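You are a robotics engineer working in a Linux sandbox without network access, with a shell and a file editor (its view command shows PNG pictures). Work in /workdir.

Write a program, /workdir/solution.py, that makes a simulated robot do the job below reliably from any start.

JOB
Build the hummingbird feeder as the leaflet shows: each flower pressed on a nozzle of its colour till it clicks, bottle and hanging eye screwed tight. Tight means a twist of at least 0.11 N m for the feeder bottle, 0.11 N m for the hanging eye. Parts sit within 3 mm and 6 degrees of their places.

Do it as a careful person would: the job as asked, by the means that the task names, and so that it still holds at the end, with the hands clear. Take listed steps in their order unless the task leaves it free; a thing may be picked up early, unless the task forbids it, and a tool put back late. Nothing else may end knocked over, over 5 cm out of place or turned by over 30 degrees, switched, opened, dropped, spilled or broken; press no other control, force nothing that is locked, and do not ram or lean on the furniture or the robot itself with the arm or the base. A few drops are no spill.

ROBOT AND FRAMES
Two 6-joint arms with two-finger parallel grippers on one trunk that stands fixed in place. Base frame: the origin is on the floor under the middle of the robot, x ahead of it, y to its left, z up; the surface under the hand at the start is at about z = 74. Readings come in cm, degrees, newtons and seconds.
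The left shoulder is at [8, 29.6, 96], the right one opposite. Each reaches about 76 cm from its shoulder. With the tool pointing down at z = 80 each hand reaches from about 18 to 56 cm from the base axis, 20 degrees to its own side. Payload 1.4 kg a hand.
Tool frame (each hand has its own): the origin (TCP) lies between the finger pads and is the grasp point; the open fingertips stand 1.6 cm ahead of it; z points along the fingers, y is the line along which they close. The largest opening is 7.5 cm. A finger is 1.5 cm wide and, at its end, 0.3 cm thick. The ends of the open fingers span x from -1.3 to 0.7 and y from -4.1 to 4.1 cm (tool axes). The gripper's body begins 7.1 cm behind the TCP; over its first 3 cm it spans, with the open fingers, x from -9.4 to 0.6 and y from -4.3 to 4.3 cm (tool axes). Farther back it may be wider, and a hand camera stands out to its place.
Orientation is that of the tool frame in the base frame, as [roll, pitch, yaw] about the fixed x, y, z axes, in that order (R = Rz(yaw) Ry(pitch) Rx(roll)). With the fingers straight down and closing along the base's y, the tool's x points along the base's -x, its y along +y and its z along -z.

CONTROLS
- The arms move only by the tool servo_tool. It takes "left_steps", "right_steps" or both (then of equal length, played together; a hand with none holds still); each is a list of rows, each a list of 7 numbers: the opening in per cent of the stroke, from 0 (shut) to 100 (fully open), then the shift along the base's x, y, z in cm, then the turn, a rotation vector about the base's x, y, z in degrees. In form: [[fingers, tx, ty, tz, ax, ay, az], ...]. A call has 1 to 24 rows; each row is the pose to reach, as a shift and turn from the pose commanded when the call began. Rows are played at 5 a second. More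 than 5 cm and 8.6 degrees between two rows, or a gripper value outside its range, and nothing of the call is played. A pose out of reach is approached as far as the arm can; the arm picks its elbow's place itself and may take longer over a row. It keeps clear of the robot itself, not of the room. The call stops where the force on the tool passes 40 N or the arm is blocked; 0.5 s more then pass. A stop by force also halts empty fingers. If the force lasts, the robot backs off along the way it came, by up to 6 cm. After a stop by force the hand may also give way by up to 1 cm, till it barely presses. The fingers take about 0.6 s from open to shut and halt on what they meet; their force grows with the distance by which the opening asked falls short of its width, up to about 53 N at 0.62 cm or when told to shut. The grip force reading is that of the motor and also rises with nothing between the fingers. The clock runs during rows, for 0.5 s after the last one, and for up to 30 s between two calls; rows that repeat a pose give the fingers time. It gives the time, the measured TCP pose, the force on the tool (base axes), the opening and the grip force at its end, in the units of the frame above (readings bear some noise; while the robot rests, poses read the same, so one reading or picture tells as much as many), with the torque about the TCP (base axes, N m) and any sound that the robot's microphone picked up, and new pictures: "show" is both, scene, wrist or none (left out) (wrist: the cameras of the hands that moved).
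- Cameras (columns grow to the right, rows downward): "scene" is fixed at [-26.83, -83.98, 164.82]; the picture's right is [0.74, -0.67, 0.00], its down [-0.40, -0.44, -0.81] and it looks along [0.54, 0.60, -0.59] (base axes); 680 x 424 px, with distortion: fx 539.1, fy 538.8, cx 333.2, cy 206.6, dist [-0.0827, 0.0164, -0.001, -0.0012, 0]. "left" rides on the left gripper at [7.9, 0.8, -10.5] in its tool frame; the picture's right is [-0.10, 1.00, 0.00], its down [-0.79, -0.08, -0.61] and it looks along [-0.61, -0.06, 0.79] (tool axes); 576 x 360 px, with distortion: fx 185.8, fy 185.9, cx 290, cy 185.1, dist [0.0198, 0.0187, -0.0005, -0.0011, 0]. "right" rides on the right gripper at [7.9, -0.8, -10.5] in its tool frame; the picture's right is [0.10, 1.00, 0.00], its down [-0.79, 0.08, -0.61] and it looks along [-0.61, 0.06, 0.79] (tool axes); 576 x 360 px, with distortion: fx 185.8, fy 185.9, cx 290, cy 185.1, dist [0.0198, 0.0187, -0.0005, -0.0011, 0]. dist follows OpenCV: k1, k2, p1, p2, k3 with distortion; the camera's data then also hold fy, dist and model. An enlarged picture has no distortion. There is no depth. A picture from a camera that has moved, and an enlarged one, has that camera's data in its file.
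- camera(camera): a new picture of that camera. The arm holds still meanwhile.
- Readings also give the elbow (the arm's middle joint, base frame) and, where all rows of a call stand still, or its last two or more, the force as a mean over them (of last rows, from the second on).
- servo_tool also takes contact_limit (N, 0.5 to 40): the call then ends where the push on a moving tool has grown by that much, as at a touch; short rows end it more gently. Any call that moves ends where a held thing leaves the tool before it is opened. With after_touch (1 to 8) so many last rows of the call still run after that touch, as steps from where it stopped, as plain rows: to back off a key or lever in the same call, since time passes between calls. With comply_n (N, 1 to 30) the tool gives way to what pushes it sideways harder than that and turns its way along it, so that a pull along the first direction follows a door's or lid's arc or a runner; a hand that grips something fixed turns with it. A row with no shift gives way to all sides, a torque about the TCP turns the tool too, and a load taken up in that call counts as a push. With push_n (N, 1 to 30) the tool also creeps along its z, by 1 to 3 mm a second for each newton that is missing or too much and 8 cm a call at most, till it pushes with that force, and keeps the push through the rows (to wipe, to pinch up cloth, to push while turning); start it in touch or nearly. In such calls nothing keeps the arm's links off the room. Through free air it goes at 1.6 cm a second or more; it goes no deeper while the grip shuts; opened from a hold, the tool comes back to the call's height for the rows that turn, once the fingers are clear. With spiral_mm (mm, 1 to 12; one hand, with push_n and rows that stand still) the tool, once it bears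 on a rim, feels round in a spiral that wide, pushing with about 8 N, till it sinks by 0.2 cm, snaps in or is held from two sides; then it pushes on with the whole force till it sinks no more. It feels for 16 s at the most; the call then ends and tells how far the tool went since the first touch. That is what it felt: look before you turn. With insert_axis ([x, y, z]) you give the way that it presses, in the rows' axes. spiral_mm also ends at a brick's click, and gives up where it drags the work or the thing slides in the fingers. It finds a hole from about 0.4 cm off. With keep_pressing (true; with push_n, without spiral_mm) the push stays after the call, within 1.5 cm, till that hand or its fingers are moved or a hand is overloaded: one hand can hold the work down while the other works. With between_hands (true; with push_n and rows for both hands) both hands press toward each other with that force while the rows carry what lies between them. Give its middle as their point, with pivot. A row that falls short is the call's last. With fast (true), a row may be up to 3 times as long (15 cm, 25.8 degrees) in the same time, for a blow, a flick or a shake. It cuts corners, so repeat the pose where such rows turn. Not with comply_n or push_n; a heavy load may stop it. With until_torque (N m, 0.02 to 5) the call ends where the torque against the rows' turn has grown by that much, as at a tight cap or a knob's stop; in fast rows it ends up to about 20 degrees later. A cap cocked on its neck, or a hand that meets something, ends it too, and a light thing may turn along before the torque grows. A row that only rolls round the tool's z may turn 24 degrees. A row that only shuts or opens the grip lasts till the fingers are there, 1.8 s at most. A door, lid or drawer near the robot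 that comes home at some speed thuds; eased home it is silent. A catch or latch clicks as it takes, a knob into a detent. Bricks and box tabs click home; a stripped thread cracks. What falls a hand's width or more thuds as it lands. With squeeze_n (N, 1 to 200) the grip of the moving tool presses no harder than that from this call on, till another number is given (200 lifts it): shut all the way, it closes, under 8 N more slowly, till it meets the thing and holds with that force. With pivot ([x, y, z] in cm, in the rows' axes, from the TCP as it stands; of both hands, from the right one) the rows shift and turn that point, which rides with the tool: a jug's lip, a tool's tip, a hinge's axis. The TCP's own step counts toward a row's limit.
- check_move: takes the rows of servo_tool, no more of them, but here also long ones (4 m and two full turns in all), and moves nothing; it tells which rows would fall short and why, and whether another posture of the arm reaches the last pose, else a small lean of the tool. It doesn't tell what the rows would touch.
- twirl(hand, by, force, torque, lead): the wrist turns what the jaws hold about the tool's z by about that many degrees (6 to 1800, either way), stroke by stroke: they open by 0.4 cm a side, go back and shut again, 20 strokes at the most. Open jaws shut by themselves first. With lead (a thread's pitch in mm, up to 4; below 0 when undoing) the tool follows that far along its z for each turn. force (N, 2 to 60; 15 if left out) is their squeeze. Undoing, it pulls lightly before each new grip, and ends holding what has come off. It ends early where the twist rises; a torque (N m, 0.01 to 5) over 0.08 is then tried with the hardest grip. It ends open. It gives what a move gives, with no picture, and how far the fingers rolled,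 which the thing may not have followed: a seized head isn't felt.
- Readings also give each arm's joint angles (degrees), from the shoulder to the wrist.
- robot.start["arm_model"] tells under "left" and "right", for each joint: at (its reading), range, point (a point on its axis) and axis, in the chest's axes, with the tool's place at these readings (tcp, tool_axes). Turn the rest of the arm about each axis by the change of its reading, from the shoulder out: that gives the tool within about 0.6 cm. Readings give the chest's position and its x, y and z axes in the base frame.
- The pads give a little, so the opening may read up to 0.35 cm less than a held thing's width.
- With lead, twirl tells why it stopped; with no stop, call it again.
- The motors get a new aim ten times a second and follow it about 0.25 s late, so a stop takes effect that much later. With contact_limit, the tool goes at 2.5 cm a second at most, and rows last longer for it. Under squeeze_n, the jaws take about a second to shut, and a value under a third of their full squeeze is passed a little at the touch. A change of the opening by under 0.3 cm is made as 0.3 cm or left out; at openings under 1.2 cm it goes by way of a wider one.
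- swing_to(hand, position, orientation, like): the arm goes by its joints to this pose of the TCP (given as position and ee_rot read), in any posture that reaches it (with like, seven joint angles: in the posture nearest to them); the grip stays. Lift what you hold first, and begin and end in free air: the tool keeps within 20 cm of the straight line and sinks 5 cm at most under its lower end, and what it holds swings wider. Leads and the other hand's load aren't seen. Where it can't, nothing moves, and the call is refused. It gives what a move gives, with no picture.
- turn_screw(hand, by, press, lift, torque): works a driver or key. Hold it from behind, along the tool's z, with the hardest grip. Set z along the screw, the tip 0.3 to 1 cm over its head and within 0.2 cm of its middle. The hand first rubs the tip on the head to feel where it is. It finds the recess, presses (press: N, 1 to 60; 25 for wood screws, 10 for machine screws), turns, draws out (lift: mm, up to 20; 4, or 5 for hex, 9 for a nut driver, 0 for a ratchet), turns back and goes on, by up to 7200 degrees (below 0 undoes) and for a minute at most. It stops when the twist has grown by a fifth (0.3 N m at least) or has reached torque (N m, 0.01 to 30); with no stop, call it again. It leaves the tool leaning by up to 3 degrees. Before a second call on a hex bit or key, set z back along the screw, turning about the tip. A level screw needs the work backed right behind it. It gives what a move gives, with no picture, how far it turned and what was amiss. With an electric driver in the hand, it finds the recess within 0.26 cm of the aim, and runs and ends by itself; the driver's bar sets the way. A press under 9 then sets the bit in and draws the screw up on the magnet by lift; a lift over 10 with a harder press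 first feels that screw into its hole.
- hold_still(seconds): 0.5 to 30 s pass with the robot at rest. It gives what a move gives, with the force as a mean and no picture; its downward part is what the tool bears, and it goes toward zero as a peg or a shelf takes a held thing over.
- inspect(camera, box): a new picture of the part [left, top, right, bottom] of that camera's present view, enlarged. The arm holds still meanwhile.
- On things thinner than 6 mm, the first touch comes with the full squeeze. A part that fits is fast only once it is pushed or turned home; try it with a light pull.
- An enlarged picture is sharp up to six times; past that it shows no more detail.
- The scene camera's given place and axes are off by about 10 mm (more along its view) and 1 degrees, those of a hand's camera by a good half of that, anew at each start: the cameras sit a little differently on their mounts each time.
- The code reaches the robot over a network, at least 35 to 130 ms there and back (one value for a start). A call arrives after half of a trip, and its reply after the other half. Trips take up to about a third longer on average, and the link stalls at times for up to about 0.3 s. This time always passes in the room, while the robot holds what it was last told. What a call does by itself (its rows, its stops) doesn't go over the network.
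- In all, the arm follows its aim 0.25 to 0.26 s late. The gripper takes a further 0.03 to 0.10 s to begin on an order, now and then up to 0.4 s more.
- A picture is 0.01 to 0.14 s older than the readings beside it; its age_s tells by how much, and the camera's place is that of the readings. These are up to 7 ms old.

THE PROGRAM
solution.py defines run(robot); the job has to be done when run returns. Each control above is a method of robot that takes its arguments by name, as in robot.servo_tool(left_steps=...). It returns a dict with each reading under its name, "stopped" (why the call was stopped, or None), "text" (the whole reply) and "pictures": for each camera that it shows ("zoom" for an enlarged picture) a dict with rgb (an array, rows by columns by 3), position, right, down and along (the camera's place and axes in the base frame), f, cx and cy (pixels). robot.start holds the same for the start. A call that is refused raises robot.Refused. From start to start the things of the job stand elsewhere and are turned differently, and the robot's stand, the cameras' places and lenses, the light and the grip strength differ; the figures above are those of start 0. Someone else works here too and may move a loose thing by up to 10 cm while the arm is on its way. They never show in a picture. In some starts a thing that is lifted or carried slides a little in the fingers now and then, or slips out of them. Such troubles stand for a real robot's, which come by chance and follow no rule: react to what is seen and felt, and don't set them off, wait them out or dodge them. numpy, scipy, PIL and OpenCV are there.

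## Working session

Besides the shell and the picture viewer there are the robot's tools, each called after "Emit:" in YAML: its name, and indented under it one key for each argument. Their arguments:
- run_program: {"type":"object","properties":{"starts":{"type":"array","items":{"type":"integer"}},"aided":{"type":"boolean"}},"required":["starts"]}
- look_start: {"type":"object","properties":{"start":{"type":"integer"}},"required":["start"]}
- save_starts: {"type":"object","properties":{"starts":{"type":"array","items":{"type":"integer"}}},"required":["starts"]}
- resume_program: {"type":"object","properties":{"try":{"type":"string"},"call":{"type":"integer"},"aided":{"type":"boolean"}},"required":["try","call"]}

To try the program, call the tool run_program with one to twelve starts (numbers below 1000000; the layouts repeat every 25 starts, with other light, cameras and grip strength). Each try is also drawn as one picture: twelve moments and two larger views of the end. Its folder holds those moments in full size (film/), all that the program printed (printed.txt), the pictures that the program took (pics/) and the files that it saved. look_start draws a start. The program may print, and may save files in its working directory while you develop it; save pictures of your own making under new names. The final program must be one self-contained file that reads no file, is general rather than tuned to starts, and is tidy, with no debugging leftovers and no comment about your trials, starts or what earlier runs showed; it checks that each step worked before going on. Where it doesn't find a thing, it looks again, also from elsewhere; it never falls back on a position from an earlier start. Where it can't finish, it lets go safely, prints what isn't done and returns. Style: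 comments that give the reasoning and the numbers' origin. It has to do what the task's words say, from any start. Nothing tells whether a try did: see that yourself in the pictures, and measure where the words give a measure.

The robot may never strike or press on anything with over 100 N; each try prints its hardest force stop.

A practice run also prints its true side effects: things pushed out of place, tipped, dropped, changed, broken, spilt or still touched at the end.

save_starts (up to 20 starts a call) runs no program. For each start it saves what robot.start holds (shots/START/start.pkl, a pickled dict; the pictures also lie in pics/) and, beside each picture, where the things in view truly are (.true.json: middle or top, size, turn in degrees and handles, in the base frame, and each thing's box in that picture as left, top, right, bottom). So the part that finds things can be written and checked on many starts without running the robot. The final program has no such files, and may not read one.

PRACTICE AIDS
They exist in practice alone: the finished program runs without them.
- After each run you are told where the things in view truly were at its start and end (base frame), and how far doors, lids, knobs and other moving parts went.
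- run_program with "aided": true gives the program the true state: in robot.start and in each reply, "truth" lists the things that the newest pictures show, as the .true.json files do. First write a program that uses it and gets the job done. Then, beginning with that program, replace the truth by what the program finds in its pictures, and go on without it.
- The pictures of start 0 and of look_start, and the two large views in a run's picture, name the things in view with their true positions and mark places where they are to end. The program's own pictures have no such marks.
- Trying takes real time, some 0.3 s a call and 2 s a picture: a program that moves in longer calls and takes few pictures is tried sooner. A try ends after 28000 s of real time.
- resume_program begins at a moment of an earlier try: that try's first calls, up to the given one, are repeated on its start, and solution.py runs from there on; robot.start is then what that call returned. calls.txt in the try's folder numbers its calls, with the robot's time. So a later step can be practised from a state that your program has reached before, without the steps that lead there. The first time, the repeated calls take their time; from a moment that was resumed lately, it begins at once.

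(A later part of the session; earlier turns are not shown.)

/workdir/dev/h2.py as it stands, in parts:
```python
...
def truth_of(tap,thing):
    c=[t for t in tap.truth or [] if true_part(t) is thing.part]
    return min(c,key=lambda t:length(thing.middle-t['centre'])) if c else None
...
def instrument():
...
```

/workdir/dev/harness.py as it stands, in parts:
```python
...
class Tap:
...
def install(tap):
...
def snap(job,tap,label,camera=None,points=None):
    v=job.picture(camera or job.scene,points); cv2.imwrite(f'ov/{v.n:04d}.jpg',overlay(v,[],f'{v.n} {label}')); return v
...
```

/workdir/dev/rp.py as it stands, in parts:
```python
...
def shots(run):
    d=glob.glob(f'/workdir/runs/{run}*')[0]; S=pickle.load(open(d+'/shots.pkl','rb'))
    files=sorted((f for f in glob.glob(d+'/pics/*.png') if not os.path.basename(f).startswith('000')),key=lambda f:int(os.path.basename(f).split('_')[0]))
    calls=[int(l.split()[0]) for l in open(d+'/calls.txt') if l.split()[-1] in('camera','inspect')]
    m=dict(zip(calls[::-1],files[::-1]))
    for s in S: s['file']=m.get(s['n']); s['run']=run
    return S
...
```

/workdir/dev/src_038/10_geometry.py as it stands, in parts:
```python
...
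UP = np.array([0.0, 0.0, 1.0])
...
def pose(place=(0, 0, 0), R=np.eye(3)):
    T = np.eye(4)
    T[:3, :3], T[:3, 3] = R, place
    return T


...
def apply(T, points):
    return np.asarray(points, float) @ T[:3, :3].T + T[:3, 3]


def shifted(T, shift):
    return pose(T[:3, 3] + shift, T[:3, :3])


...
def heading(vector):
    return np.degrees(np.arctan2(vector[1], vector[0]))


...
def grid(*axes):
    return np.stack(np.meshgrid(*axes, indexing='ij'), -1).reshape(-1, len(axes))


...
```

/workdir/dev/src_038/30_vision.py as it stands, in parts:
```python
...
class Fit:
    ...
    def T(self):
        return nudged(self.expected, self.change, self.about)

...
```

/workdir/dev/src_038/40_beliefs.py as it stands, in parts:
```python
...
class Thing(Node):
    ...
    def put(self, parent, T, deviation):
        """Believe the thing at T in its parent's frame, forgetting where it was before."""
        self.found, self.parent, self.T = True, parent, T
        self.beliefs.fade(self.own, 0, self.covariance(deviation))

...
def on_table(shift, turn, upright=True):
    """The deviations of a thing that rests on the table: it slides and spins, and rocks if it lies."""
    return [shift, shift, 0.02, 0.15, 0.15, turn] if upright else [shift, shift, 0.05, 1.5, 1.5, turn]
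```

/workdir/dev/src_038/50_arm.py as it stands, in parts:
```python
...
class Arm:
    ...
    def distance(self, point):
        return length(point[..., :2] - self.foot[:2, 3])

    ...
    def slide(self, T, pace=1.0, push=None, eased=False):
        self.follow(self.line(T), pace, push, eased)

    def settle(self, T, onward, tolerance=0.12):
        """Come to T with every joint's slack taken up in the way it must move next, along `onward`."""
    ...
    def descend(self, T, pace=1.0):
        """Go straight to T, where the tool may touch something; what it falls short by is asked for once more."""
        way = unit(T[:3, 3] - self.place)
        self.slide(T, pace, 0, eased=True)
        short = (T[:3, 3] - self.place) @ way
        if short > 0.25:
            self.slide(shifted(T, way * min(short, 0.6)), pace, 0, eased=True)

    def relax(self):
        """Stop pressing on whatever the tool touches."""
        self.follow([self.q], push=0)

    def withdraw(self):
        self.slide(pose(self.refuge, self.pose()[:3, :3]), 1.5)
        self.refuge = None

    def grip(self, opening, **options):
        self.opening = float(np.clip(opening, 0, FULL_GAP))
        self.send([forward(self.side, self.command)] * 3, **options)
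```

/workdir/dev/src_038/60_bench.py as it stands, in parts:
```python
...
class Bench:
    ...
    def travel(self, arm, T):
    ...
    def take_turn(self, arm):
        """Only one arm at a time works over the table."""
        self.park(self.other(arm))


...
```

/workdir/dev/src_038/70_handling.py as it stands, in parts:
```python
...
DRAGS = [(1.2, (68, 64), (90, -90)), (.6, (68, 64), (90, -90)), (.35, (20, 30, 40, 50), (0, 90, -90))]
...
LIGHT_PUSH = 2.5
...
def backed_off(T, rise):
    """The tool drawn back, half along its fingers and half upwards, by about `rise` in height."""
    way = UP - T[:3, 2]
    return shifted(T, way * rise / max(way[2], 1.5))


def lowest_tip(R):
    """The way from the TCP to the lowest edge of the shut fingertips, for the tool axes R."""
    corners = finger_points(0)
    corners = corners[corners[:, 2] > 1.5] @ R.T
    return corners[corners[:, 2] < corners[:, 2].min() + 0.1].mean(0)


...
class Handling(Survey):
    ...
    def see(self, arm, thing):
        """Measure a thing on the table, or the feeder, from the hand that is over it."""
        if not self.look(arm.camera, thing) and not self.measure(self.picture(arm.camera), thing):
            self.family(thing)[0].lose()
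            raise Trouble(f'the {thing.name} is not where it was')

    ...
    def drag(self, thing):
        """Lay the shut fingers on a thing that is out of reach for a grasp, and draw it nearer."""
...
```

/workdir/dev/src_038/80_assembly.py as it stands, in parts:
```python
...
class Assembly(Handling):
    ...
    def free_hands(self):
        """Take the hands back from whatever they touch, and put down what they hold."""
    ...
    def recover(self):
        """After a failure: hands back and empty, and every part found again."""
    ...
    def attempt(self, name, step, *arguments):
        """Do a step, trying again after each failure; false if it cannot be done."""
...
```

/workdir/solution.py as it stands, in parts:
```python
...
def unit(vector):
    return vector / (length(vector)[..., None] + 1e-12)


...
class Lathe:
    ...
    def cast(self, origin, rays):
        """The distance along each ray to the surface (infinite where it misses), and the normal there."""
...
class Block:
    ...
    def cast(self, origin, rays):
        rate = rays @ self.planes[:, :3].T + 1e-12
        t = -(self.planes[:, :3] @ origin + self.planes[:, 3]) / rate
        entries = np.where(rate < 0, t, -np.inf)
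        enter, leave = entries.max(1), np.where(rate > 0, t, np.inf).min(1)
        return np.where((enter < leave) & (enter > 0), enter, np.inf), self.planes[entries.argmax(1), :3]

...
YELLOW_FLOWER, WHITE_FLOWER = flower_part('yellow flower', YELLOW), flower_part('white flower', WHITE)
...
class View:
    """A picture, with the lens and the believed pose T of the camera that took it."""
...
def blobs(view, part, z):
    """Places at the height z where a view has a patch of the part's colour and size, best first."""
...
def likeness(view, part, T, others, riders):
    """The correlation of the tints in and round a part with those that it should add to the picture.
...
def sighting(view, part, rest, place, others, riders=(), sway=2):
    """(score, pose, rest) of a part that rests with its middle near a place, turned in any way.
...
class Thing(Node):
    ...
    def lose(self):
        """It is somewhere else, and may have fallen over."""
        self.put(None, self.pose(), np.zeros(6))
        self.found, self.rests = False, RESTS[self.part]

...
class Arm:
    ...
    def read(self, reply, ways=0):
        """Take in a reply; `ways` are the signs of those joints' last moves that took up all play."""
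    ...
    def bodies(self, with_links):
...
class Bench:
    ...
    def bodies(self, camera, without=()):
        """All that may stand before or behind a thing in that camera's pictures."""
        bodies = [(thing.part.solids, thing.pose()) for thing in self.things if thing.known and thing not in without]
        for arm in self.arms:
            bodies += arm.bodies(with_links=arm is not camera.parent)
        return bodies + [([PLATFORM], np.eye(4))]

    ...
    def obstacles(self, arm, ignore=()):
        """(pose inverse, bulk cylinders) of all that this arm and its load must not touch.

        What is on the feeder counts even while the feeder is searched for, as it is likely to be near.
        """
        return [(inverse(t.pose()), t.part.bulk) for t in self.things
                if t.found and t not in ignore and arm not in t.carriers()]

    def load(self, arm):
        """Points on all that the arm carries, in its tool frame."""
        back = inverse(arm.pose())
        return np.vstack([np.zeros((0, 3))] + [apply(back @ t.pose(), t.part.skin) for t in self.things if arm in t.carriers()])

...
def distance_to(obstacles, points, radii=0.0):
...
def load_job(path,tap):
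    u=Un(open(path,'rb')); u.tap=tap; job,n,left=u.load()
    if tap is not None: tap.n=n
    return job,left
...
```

```bash
cd /workdir; dev/ov 038_start127 3 560 181 183 191 192 193 196 200 211 213; ls runs/038_start127; grep -A14 "^STEP finding" runs/038_start127/log.txt | head -3; grep "true \[" runs/038_start127/log.txt | cut -c1-120
```

```text
9 
calls.txt
cp_basin.pkl
cp_cover.pkl
cp_finding_the_parts.pkl
cp_yellow_flower_1.pkl
cp_yellow_flower_2.pkl
film
film.png
lags.pkl
log.txt
ov
pics
printed.txt
shots.pkl
solution.py
STEP finding the parts call 0 clock 0
   [1] l n12 at[16.01 55.03 98.74] off[ 0.04 -0.39 -0.01] F[0.7, -1.5, -1.3] T[-0.02, -0.01, -0.09] g7.5  
   [2] r n19 at[ 15.94 -54.87  99.15] off[ 0.31 -0.11 -0.1 ] F[2.3, -4.5, 0.3] T[-0.01, -0.01, -0.02] g7.5  
    basin true [43.0, -6.8, 76.7] 4.0 0 err [-1.48  0.34 -0.03] axis 0.1
    cover true [41.7, 10.9, 74.9] 177.0 0 err [-1.37 -0.    0.01] axis 0.2
    hood true [74.2, -31.1, 75.7] 179.0 0 err [-1.93  0.49 -0.  ] axis 0.1
    ant cup true [38.2, -21.2, 75.0] -99.0 0 err [-1.41  0.51  0.01] axis 0.1
    yellow flower true [50.8, 22.6, 75.0] 18.0 0 err [-1.42 -0.16  0.05] axis 0.0
    white flower true [68.2, 5.8, 75.0] -26.0 0 err [-1.79  0.03  0.05] axis 0.0
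    yellow flower true [54.4, 28.5, 75.0] -79.0 0 err [-1.48 -0.25  0.05] axis 0.0
    white flower true [73.0, 27.0, 75.0] 163.0 0 err [-1.78 -0.34  0.05] axis 0.0
    yellow flower true [75.5, 4.5, 75.0] -94.0 0 err [-1.87 -0.03  0.05] axis 0.0
    white flower true [42.0, 30.0, 75.0] -72.0 0 err [-1.37 -0.28  0.05] axis 0.0
    bottle true [55.7, -24.4, 76.8] -29.0 90 err [-1.59  0.53 -0.04] axis 0.7
    hanging eye true [58.9, -5.2, 74.9] 68.0 106 err [-1.62  0.18  0.01] axis 1.2
```

View /workdir/pics/a.png

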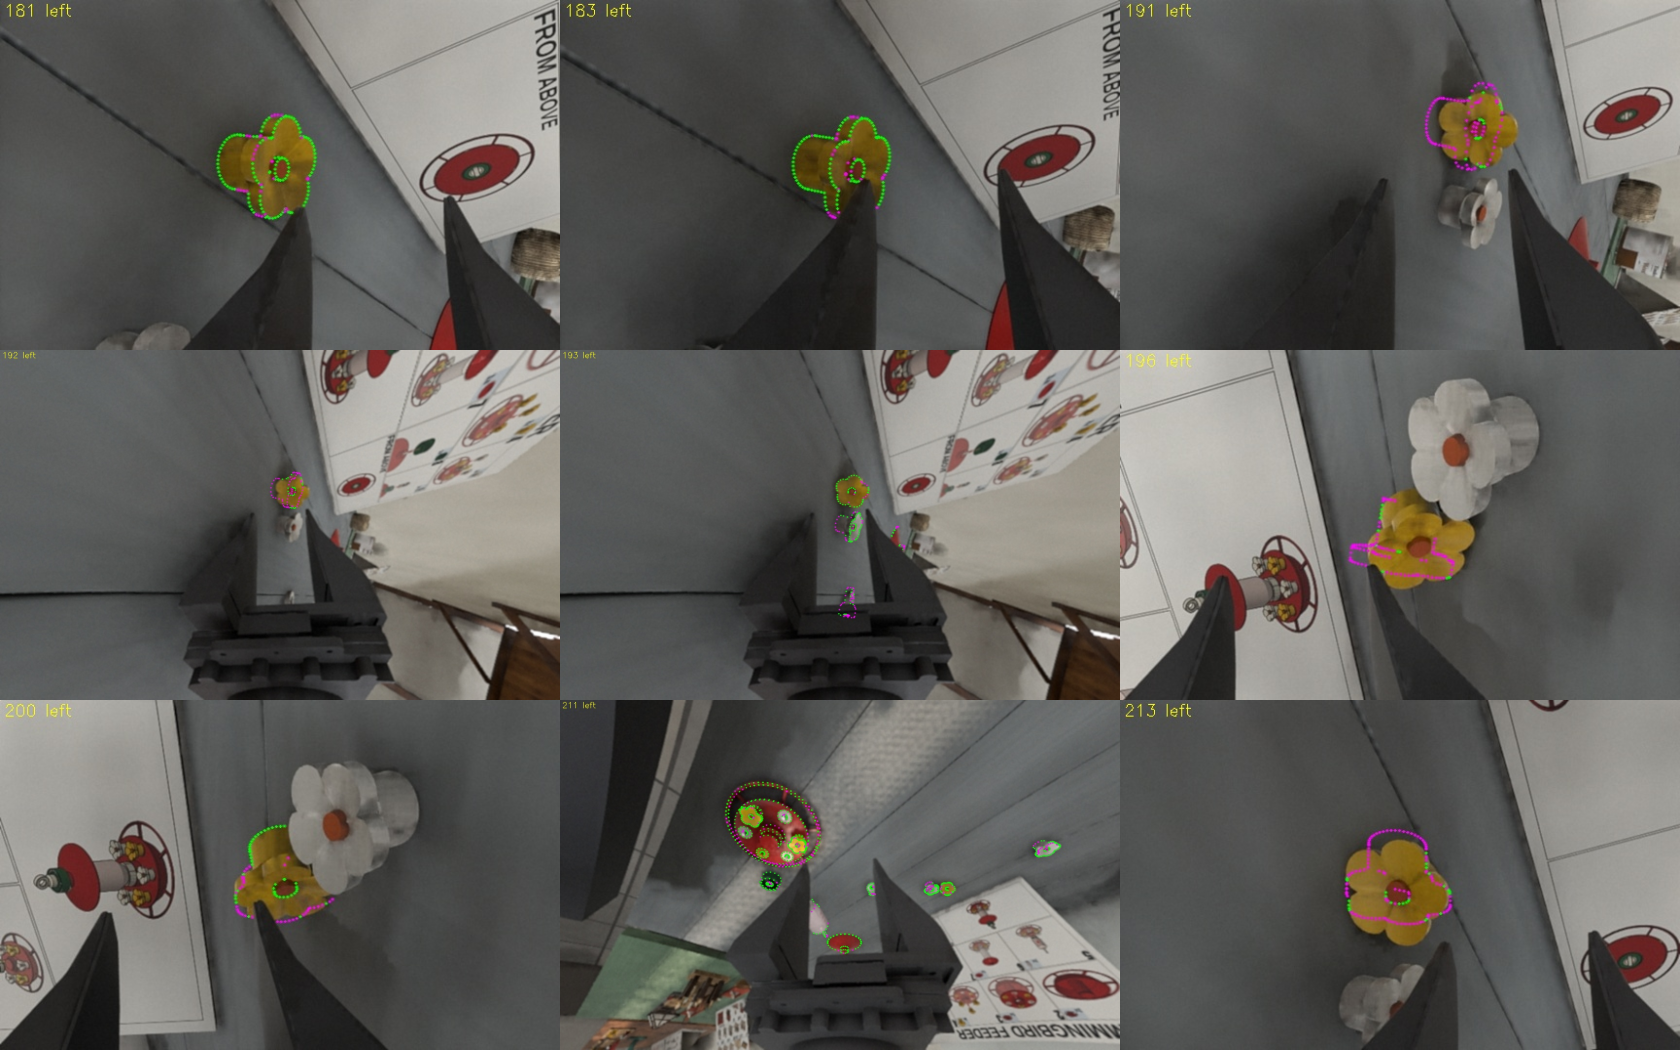

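```bash
cd /workdir; dev/lg 038_start125 "^XX" 150 | sed -n '/ draw /,+22p' | grep -v "fit\[.*\] .* \(hood\|bottle\|ant cup\|hanging\|basin\|cover\)" | head -60; echo; dev/lg 038_start132 "^XX" 150 | sed -n '/ draw /,+22p' | grep -v "fit\[.*\] .* \(hood\|bottle\|ant cup\|hanging\|basin\|cover\)"| head -50
```

```text
  [281] draw left white flower  
   route [4.5 2.  2.  0. ] 0.2 (20, [[38, -7, 84], [54, 0, 82], [67, 10, 83], [75, 25, 84]])
   [283] l n29 at[74.41 31.62 79.31] off[ 0.37 -0.47  1.31] F[-3.9, -0.5, 3.2] T[-0.03, 0.04, 0.03] g4.16  
      fit[284] left white flower n154 q0.75 s2.0 d[-0.04  0.01 -0.3  -0.19  0.22 -0.52] sd[0.15 0.14 0.16] -> [0.06 0.04 0.06]
   [285] l n7 at[75.67 31.8  78.4 ] off[ 0.11 -0.4   0.91] F[-7.1, -0.8, 2.7] T[-0.05, -0.01, 0.03] g4.16  
      fit[286] left white flower n133 q0.74 s2.8 d[ 0.18  0.14 -0.13 -0.1   0.08  0.09] sd[0.1  0.09 0.1 ] -> [0.05 0.04 0.05]
   [287] l n3 at[75.54 31.67 78.51] off[ 0.13 -0.4   0.91] F[-8.2, -0.2, 3.7] T[-0.02, -0.04, 0.06] g0.02  
   [288] l n9 at[75.42 31.9  76.64] off[ 0.08 -0.48  0.96] F[-7.6, -0.4, 3.6] T[0.01, -0.06, -0.04] g0.02  
   [289] l n5 at[75.29 31.9  76.43] off[ 0.97 -0.47  1.94] F[6.6, -1.0, -1.9] T[0.0, -0.04, 0.01] g0.0  
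   [290] l n19 at[63.58 31.67 75.05] off[0.18 0.42 0.12] F[0.3, -0.1, -1.5] T[0.05, -0.08, -0.01] g0.02  
   [291] l n2 at[63.4  31.58 74.82] off[0.41 0.3  1.02] F[-1.1, 0.3, 4.2] T[0.03, 0.0, 0.05] g0.02  
   [292] l n5 at[63.52 31.47 77.59] off[-0.08  0.21 -0.45] F[2.9, -0.3, -2.7] T[0.03, -0.03, 0.08] g0.02  
   [293] l n3 at[63.47 31.53 77.57] off[-0.03  0.22 -0.44] F[3.2, -0.3, -2.7] T[0.02, -0.05, -0.02] g4.01  
      fit[294] left white flower n162 q0.14 s1.3 d[ 1.23  0.57  0.01  0.02 -0.06  6.71] sd[1.06 1.07 0.15] -> [0.11 0.07 0.08]
      fit[295] left white flower n86 q0.35 s1.3 d[ 1.2   0.61 -0.01  0.01  0.   -5.88] sd[1.06 1.07 0.15] -> [0.17 0.1  0.13]
white flower 3: the white flower is not where it was
  [295] recover 
   route [4.5 2.  2.  0. ] 0.1 (22, [[64, 31, 78], [63, 22, 80], [56, 15, 84], [47, 9, 89], [35, 7, 96]])
   [297] l n23 at[33.56  7.04 96.92] off[ 0.26  0.35 -0.78] F[0.3, 0.3, -2.0] T[0.03, -0.07, -0.05] g4.01  

  [186] draw left yellow flower  
   route [4.5 2.  2.  0. ] 0.1 (18, [[34, -13, 83], [48, -13, 82], [61, -8, 84], [68, -1, 81]])
   [188] l n29 at[70.02  3.24 79.34] off[ 0.25 -0.47  1.53] F[2.5, -1.3, 1.7] T[0.1, 0.04, 0.04] g4.15  
      fit[189] left yellow flower n149 q0.76 s2.2 d[-0.18  0.05 -0.48  0.08  0.58  0.48] sd[0.2  0.18 0.23] -> [0.07 0.01 0.05]
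   [190] l n7 at[71.3   2.65 78.49] off[-0.01 -0.49  1.07] F[-6.0, 1.0, 3.9] T[0.04, 0.1, 0.06] g4.14  
      fit[191] left yellow flower n134 q0.79 s4.3 d[ 0.35 -0.26 -0.04 -0.03  0.06 -0.2 ] sd[0.11 0.09 0.1 ] -> [0.06 0.01 0.04]
   [192] l n3 at[71.01  2.91 78.17] off[-0.02 -0.42  0.74] F[-2.6, 0.8, 1.9] T[0.01, 0.04, 0.04] g0.0  
   [193] l n9 at[71.34  2.84 76.69] off[ 0.06 -0.54  1.16] F[-3.8, 1.4, 1.9] T[0.02, -0.02, -0.04] g0.0  
   [194] l n9 at[71.36  2.87 76.48] off[ 1.4  -1.1   4.32] F[-1.5, 0.6, 4.9] T[0.04, 0.06, -0.02] g0.0  
   [195] l n20 at[60.32  7.35 74.57] off[-0.11 -0.38 -0.53] F[3.5, -1.3, -3.3] T[-0.04, 0.06, -0.01] g0.0  
   [196] l n2 at[60.33  7.36 74.55] off[ 0.43 -0.57  1.27] F[-2.2, 0.0, 2.7] T[-0.01, 0.02, 0.02] g0.0  
   [197] l n5 at[60.44  7.41 76.97] off[-0.08 -0.33 -0.63] F[3.4, -0.7, -3.0] T[-0.07, -0.06, -0.05] g0.0  
   [198] l n3 at[60.46  7.37 77.02] off[-0.04 -0.32 -0.46] F[0.5, -0.3, 0.7] T[0.02, -0.02, -0.01] g4.0  
      fit[199] left yellow flower n119 q0.15 s3.4 d[  2.82  -1.77   0.11  -0.04  -0.07 -11.83] sd[1.03 1.04 0.15] -> [0.17 0.02 0.08]
      fit[200] left yellow flower n83 q0.18 s3.4 d[ 2.86 -1.76  0.07 -0.04 -0.01 17.24] sd[1.03 1.04 0.15] -> [0.32 0.04 0.13]
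yellow flower 3: the yellow flower is not where it was
  [200] recover 
      fit[201] left white flower n143 q0.75 s1.4 d[-0.12  0.12 -0.09 -0.02 -0.    0.39] sd[0.15 0.14 0.15] -> [0.01 0.01 0.03]
      fit[201] left yellow flower n56 q0.90 s0.6 d[ 0.14 -0.   -0.05 -0.21  0.19  1.  ] sd[10.  10.   0.1] -> [0.18 0.02 0.08]
  [201] fetch yellow flower
  [201] pick left yellow flower slant-33 tilt38 at[64  5 76]
   route [4.5 2.  2.  0. ] 0.1 (15, [[61, 5, 78], [62, 4, 80], [62, 5, 82]])
   [203] l n26 at[61.2   6.97 84.14] off[0.24 0.24 0.51] F[-7.6, 3.1, -0.4] T[-0.05, -0.07, 0.02] g4.6  
```

```bash
cd /workdir; cat > dev/n1.py <<'EOF'
def fl(tap,thing):
    t=truth_of(tap,thing); return f"{t['centre']} t{t['tilt']} y{t['yaw']}"
def experiment(robot):
    tap=Tap(robot); install(tap); instrument(); VERBOSE[0]=False; TRACE[0]=False
    job=Assembly(tap); job.attempt('survey',job.survey)
    vals=itertools.cycle([.35,0,.7]); 
    for rnd in range(2):
      for thing in sorted(job.flowers,key=lambda t:-min(a.distance(t.place) for a in job.arms)):
        if not thing.found or abs(thing.pose()[2,2])<.9 or min(a.distance(thing.place) for a in job.arms)<50: continue
        b=next(vals); DRAGS[:]=[(b,(68,64),(90,-90))]
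        def draw(arm,thing,T,pull):
            self=job
            self.take_turn(arm)
            offset, arm.opening = T[:3, 3] - thing.middle, 4.0
            self.travel(arm, backed_off(T, 2.2))
            self.see(arm, thing)
            arm.settle(pose(thing.middle + offset + 1.2 * UP, T[:3, :3]), -UP, 0.3)
            arm.refuge = arm.place + UP
            self.see(arm, thing); s=f'T b{b} d{arm.distance(thing.place):.0f} pull{pull[:2].round(1)} az{heading(T[:3,2]):.0f} before {fl(tap,thing)}'
            arm.grip(0)
            arm.descend(pose(thing.middle + offset - 0.2 * UP, T[:3, :3]), 0.4)
            start = arm.pose(); box=apply(thing.pose(),grid([-9,3],[-6,6],[0,4]))
            arm.slide(start, 0.5, LIGHT_PUSH); snap(job,tap,f'b{b} push',None,box); s+=f'\n   tip-mid {(arm.place+lowest_tip(arm.pose()[:3,:3])-thing.middle)} push {fl(tap,thing)}'
            m=thing.pose()
            for share in (.3,1):
                arm.slide(shifted(start, share*pull), 0.8, LIGHT_PUSH); thing.put(None,shifted(m,(arm.place - start[:3, 3]) * [1, 1, 0]),on_table(1,20)); snap(job,tap,f'b{b} {share}',None,box); s+=f'\n   went {arm.place-start[:3,3]} {fl(tap,thing)}'
            arm.refuge = arm.place + 2.5 * UP
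            arm.relax(); arm.withdraw(); arm.grip(4.0)
            try: self.see(arm, thing)
            finally: print(s+'\n   end '+fl(tap,thing))
        job.draw=draw
        try: job.drag(thing)
        except Trouble as t:
            print('T trouble',t); job.free_hands()
            try: job.recover()
            except Trouble as t: print('T recover',t)
EOF
dev/mk n1.py
```

```text
(no output)
```

Emit:
run_program:
  starts: [150,152,157]
  aided: true

```text
start 150: the program ran to its end; ended at 98 s after 66 calls; force stops 0; side effects: none; picture: runs/039_start150/film.png
truly, at the start (base frame, cm): feeder basin middle [38.7, 4.9, 76.7], turned 156.0 degrees; feeder cover middle [63.2, 15.6, 74.9], turned -13.0 degrees; rain hood middle [45.3, -20.0, 75.7], turned -130.0 degrees; ant cup middle [36.1, -39.9, 75.0], turned -93.0 degrees; yellow feeder flower middle [45.0, 56.8, 75.0], turned -57.0 degrees; white feeder flower middle [45.2, 45.6, 75.0], turned -168.0 degrees; yellow feeder flower middle [38.5, 47.5, 75.0], turned 39.0 degrees; white feeder flower middle [44.2, 38.9, 75.0], turned -29.0 degrees; yellow feeder flower middle [58.6, 44.0, 75.0], turned 159.0 degrees; white feeder flower middle [76.9, 33.6, 75.0], turned -88.0 degrees; feeder bottle middle [64.3, -22.4, 76.8], turned 136.0 degrees; hanging eye middle [59.1, -10.8, 74.9], turned -77.0 degrees
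truly, at the end (base frame, cm): feeder basin middle [38.7, 4.9, 76.7], turned 156.0 degrees; feeder cover middle [63.2, 15.6, 74.9], turned -13.0 degrees; rain hood middle [45.3, -20.0, 75.7], turned -130.0 degrees; ant cup middle [36.1, -39.9, 75.0], turned -93.0 degrees; white feeder flower middle [45.2, 45.6, 75.0], turned -168.0 degrees; white feeder flower middle [44.2, 38.9, 75.0], turned -29.0 degrees; yellow feeder flower middle [57.9, 43.7, 75.2], turned 137.0 degrees; white feeder flower middle [78.6, 33.7, 75.2], turned -88.0 degrees; feeder bottle middle [64.3, -22.4, 76.8], turned 136.0 degrees; hanging eye middle [59.1, -10.8, 74.9], turned -77.0 degrees; clay plant pot middle [87.0, 52.0, 81.0], turned -90.0 degrees
  [65] recover 
stat {'route': [11.0, 0.0], 'servo_tool': [33.0, 95.0], 'inspect': [22.0, 31.0], 'fit': [326.0, 17.0], 'camera': [11.0, 10.0]} real 158

start 152: the program ran to its end; ended at 156 s after 90 calls; force stops 0; side effects: none; picture: runs/039_start152/film.png
truly, at the start (base frame, cm): feeder basin middle [43.0, -6.8, 76.7], turned 4.0 degrees; feeder cover middle [41.7, 10.9, 74.9], turned 177.0 degrees; rain hood middle [74.2, -31.1, 75.7], turned 179.0 degrees; ant cup middle [38.2, -21.2, 75.0], turned -99.0 degrees; yellow feeder flower middle [50.8, 22.6, 75.0], turned 18.0 degrees; white feeder flower middle [68.2, 5.8, 75.0], turned -26.0 degrees; yellow feeder flower middle [54.4, 28.5, 75.0], turned -79.0 degrees; white feeder flower middle [73.0, 27.0, 75.0], turned 163.0 degrees; yellow feeder flower middle [75.5, 4.5, 75.0], turned -94.0 degrees; white feeder flower middle [42.0, 30.0, 75.0], turned -72.0 degrees; feeder bottle middle [55.7, -24.4, 76.8], turned -29.0 degrees; hanging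 eye middle [58.9, -5.2, 74.9], turned 68.0 degrees; table football ball middle [55.7, -38.2, 76.3], turned 45.0 degrees; small wooden dish middle [55.7, -38.7, 75.4], turned -124.0 degrees
truly, at the end (base frame, cm): feeder basin middle [43.0, -6.8, 76.7], turned 4.0 degrees; feeder cover middle [41.7, 10.9, 74.9], turned 177.0 degrees; rain hood middle [74.2, -31.1, 75.7], turned 179.0 degrees; ant cup middle [38.2, -21.2, 75.0], turned -99.0 degrees; yellow feeder flower middle [50.8, 22.6, 75.0], turned 18.0 degrees; white feeder flower middle [65.9, 7.0, 75.2], turned -16.0 degrees; white feeder flower middle [74.1, 26.6, 75.0], turned 165.0 degrees; yellow feeder flower middle [76.2, 4.0, 75.0], turned -95.0 degrees; white feeder flower middle [42.0, 30.0, 75.0], turned -72.0 degrees; feeder bottle middle [55.7, -24.4, 76.8], turned -29.0 degrees; hanging eye middle [58.9, -5.2, 74.9], turned 68.0 degrees; clay plant pot middle [92.0, 42.0, 81.0], turned -90.0 degrees; leaflet middle [90.2, 1.3, 87.3], turned -90.0 degrees
  [89] recover 
stat {'route': [17.0, 2.0], 'servo_tool': [50.0, 162.0], 'inspect': [23.0, 31.0], 'fit': [423.0, 23.0], 'camera': [17.0, 14.0]} real 240

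start 157: the program ran to its end; ended at 210 s after 130 calls; force stops 0; side effects: none; picture: runs/039_start157/film.png
truly, at the start (base frame, cm): feeder basin middle [46.3, -11.7, 76.7], turned 175.0 degrees; feeder cover middle [39.0, 10.6, 74.9], turned -145.0 degrees; rain hood middle [68.1, -31.3, 75.7], turned 6.0 degrees; ant cup middle [52.1, -49.5, 75.0], turned 6.0 degrees; yellow feeder flower middle [58.2, 17.6, 75.0], turned 16.0 degrees; white feeder flower middle [53.0, 4.3, 75.0], turned -59.0 degrees; yellow feeder flower middle [66.0, -3.7, 75.0], turned 115.0 degrees; white feeder flower middle [50.4, 25.5, 75.0], turned 174.0 degrees; yellow feeder flower middle [71.7, 1.5, 75.0], turned 171.0 degrees; white feeder flower middle [49.1, 33.1, 75.0], turned -163.0 degrees; feeder bottle middle [45.6, -37.8, 76.8], turned -160.0 degrees; hanging eye middle [65.6, -20.0, 74.9], turned -110.0 degrees; folded yellow t-shirt middle [47.5, 77.5, 77.1], turned -89.0 degrees
truly, at the end (base frame, cm): feeder basin middle [46.3, -11.7, 76.7], turned 175.0 degrees; feeder cover middle [33.3, 9.0, 74.9], turned -146.0 degrees; rain hood middle [68.1, -31.3, 75.7], turned 6.0 degrees; ant cup middle [52.1, -49.5, 75.0], turned 6.0 degrees; yellow feeder flower middle [59.9, 16.6, 75.0], turned 25.0 degrees; white feeder flower middle [51.0, 2.3, 75.2], turned -88.0 degrees; yellow feeder flower middle [66.2, -2.9, 75.2], turned 162.0 degrees; white feeder flower middle [50.4, 25.5, 75.0], turned 174.0 degrees; yellow feeder flower middle [71.4, 1.5, 75.2], turned 171.0 degrees; white feeder flower middle [49.1, 33.1, 75.0], turned -163.0 degrees; feeder bottle middle [45.6, -37.8, 76.8], turned -160.0 degrees; hanging eye middle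 [65.6, -20.0, 74.9], turned -110.0 degrees
   route [4.5 2.  2.  0. ] 0.2 (25, [[41, 0, 80], [43, -2, 80], [43, -2, 81], [40, 0, 84], [37, 3, 90]])
stat {'route': [18.0, 1.0], 'servo_tool': [72.0, 232.0], 'inspect': [36.0, 43.0], 'fit': [485.0, 26.0], 'camera': [22.0, 22.0]} real 333
```

```bash
cd /workdir; for s in 150 152 157; do echo == $s; grep -v "^   route\|^stat\|fetch\|recover" runs/039_start$s/log.txt | cut -c1-170; done
```

```text
== 150
T b0.35 d70 pull[-11.   -0.2] az1 before [77.1, 33.7, 75.2] t10 y-89.0
   tip-mid [-0.58 -0.24 -0.83] push [78.6, 33.7, 75.2] t67 y-88.0
   went [-4.27  0.04 -2.12] [78.6, 33.7, 75.2] t67 y-88.0
   went [-12.    -0.41  -1.97] [78.6, 33.7, 75.2] t67 y-88.0
   end [78.6, 33.7, 75.2] t67 y-88.0
T trouble the white flower is not where it was
T b0 d54 pull[-8.7 -6.8] az28 before [59.1, 44.4, 75.0] t0 y159.0
   tip-mid [-0.2 -0.1  0.5] push [59.0, 44.4, 75.1] t3 y159.0
   went [-3.55 -2.17 -1.75] [57.9, 43.7, 75.2] t69 y137.0
   went [-9.61 -6.79 -1.41] [57.9, 43.7, 75.2] t69 y137.0
   end [57.9, 43.7, 75.2] t69 y137.0
T trouble the yellow flower is not where it was
== 152
T trouble the yellow flower is not where it was
T trouble the white flower is not where it was
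T b0.7 d65 pull[-10.2   4.1] az-22 before [68.5, 5.7, 75.1] t0 y-26.0
   tip-mid [ 0.5  -0.27  0.38] push [68.5, 5.7, 75.1] t0 y-26.0
   went [-3.16  1.2  -0.27] [66.7, 6.4, 75.3] t19 y-27.0
   went [-11.19   4.49  -1.97] [65.9, 7.0, 75.2] t65 y-16.0
   end [65.9, 7.0, 75.2] t65 y-16.0
T trouble the white flower is not where it was
T trouble the yellow flower is not where it was
T trouble the white flower is not where it was
== 157
T trouble the yellow flower is not where it was
T b0 d68 pull[-9.6  5.4] az-45 before [66.4, -4.0, 75.0] t0 y114.0
   tip-mid [ 0.1  -0.16  0.48] push [66.5, -4.1, 75.0] t0 y114.0
   went [-3.72  1.88 -1.98] [66.2, -2.9, 75.2] t70 y162.0
   went [-10.38   5.62  -1.86] [66.2, -2.9, 75.2] t70 y162.0
   end [66.2, -2.9, 75.2] t70 y162.0
T trouble the yellow flower is not where it was
T trouble the white flower is not where it was
T trouble the yellow flower is not where it was
T b0 d71 pull[-10.1   4.4] az-9 before [72.4, 1.4, 75.0] t0 y173.0
   tip-mid [-0.04 -0.14  0.39] push [72.4, 1.4, 75.0] t0 y173.0
   went [-3.84  1.32 -2.04] [71.4, 1.5, 75.2] t65 y171.0
   went [-10.95   4.44  -1.96] [66.2, -2.9, 75.2] t70 y162.0
   end [66.2, -2.9, 75.2] t70 y162.0
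T trouble the yellow flower is not where it was
T trouble the yellow flower is not where it was
T b0.35 d53 pull[-10.4  -3.6] az-31 before [52.2, 2.5, 75.0] t0 y-49.0
   tip-mid [0.1  0.14 0.51] push [52.3, 2.4, 75.1] t1 y-50.0
   went [-3.64 -0.6  -1.41] [51.0, 2.3, 75.2] t69 y-88.0
   went [-10.98  -2.99  -1.46] [51.0, 2.3, 75.2] t69 y-88.0
   end [51.0, 2.3, 75.2] t69 y-88.0
T trouble the white flower is not where it was
```

```bash
cd /workdir; ls runs/038_start127/pics | sed -n '1,3p;$p'; ls runs/038_start127/pics | grep "^21[3-5]"; cat > dev/off2.py <<'EOF'
import json,glob,pickle
exec(open('/workdir/solution.py').read())
from PIL import Image
def pic(run,n):
    f=sorted(glob.glob(f'/workdir/runs/{run}/pics/{n:03d}_*.png'))[0]; d=json.load(open(f[:-4]+'.json')); d['rgb']=np.array(Image.open(f).convert('RGB')); return d
def state(run,cp,n):
    job,_=load_job(f'/workdir/runs/{run}/cp_{cp}.pkl',None)
    lags=pickle.load(open(f'/workdir/runs/{run}/lags.pkl','rb')); shots=pickle.load(open(f'/workdir/runs/{run}/shots.pkl','rb'))
    for a in job.arms:
        l=[k for k in lags if k[0]<=n and k[1]==a.side]
        if l: a.q=l[-1][2]
    return job,[s for s in shots if s['n']==n]
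EOF
cat > /tmp/t.py <<'EOF'
exec(open('/workdir/dev/off2.py').read())
run='038_start127'
for n in (213,215,197,198):
    job,sh=state(run,'yellow_flower_2',n); arm=job.left; arm.gap=4.0
    p=pic(run,n); v=View(p,arm.camera)
    th=max((f for f in job.flowers if f.part is YELLOW_FLOWER),key=lambda f:f.place[0]); th.lose()
    B=blobs(v,th.part,75.2); print(n,B[:3])
    for place in B[:1]:
        others=job.bodies(v.camera,[th]); print(cast(others,v.place,unit(place-v.place)[None])[1],distance_to(job.obstacles(None,[th]),place[None]))
        for rest in th.rests:
            s,T,_=sighting(v,th.part,rest,place,others); print('  ',round(s,2),round(likeness(v,th.part,T,others,()),2),T[:3,2],T[:3,3])
EOF
OMP_NUM_THREADS=1 python3 /tmp/t.py
```

```text
000_left.json
000_left.png
000_right.json
276_zoom.png
215_zoom.json
215_zoom.pngTraceback (most recent call last):
  File "/tmp/t.py", line 5, in <module>
    p=pic(run,n); v=View(p,arm.camera)
  File "<string>", line 5, in pic
IndexError: list index out of range
```

```bash
cd /workdir; ls runs/038_start127/pics/*.png | xargs -n1 basename | tail -45 | tr '\n' ' '; sed -n '212,217p' runs/038_start127/calls.txt | cut -c1-150; cat dev/off.py | head -20; python3 - <<'EOF'
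import pickle
S=pickle.load(open('/workdir/runs/038_start127/shots.pkl','rb'))
print(sorted({s['n'] for s in S})[-30:])
EOF
```

```text
176_left.png 178_zoom.png 187_zoom.png 190_zoom.png 191_left.png 192_zoom.png 195_zoom.png 196_left.png 197_zoom.png 202_zoom.png 203_left.png 204_zoom.png 210_left.png 211_zoom.png 215_zoom.png 217_zoom.png 226_zoom.png 227_left.png 228_left.png 231_zoom.png 232_left.png 233_left.png 236_zoom.png 237_left.png 239_zoom.png 240_left.png 244_left.png 247_left.png 250_zoom.png 251_left.png 252_left.png 254_left.png 256_zoom.png 257_left.png 258_left.png 260_zoom.png 261_left.png 262_left.png 265_zoom.png 266_left.png 267_left.png 269_left.png 271_zoom.png 272_left.png 276_zoom.png 212 346.6 s servo_tool
213 346.7 s inspect
214 346.9 s camera
215 347.1 s camera
216 352.8 s servo_tool
217 352.9 s camera
from core import *
exec(open('/workdir/dev/harness.py').read()); exec(open('/workdir/dev/h2.py').read())
def offline(cp,cls):
    S=pickle.load(open(cp,'rb')); st=dict(pictures=S['pictures'])
    for side in SIDE: st.update({side+'_torque':[0,0,0],side+'_ee_rot':[180,0,180],side+'_position':[30,20*SIDE[side],96],side+'_finger_gap':7.5})
    job=cls(type('R',(),dict(start=st))); restore(job,S); return job
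[181, 183, 191, 192, 193, 196, 197, 198, 200, 201, 203, 204, 208, 211, 213, 214, 215, 217, 219, 220, 221, 223, 224, 225, 227, 228, 229, 231, 233, 234]
```

```bash
cd /workdir; python3 - <<'EOF'
import re
s=open('/workdir/dev/off2.py').read()
s=s.replace("    f=sorted(glob.glob(f'/workdir/runs/{run}/pics/{n:03d}_*.png'))[0];","    calls=[int(l.split()[0]) for l in open(f'/workdir/runs/{run}/calls.txt') if l.split()[-1] in('inspect','camera')]\n    fs=[f for f in sorted(glob.glob(f'/workdir/runs/{run}/pics/*.png'),key=lambda f:int(f.split('/')[-1].split('_')[0])) if '/000_' not in f]\n    f=fs[calls.index(n)-len(calls)];")
open('/workdir/dev/off2.py','w').write(s)
EOF
OMP_NUM_THREADS=1 python3 /tmp/t.py
```

```text
213 [[69.6  8.4 75.2]
 [77.6 -9.6 75.2]]
[0] 2.6204404305716884
   1.1 0.86 [ 0.01 -0.01  1.  ] [69.49  8.26 73.  ]
   1.27 0.92 [-0.05  0.94  0.33] [69.34  6.93 74.35]
   1.1 0.87 [ 0.01 -0.01 -1.  ] [69.53  8.18 75.8 ]
215 [[ 69.6   8.4  75.2]
 [ 73.2 -36.4  75.2]
 [ 72.8 -34.8  75.2]]
[0] 2.6204404305716884
   1.29 0.91 [-0.02  0.01  1.  ] [68.92  9.05 73.86]
   1.54 0.91 [-0.15  0.93  0.33] [69.43  7.15 74.5 ]
   1.29 0.88 [ 0.   -0.01 -1.  ] [69.53  8.26 75.87]
197 [[69.2  8.4 75.2]
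 [81.6 10.8 75.2]
 [76.8 44.8 75.2]]
[0] 2.3150440832040493
   0.36 0.0 [-0.01  0.01  1.  ] [69.73  8.33 72.71]
   0.55 0.0 [-0.9   0.28  0.33] [69.91  7.61 74.62]
   1.14 0.76 [-0.02  0.02 -1.  ] [70.64  8.6  76.07]
198 [[69.2  8.4 75.2]
 [81.6 10.8 75.2]]
[0] 2.3150440832040493
   0.36 0.0 [-0.01  0.01  1.  ] [69.64  8.31 72.78]
   0.56 0.0 [-0.9   0.29  0.33] [69.82  7.57 74.66]
   0.34 0.0 [ 0.01  0.   -1.  ] [69.24  8.05 75.88]
```

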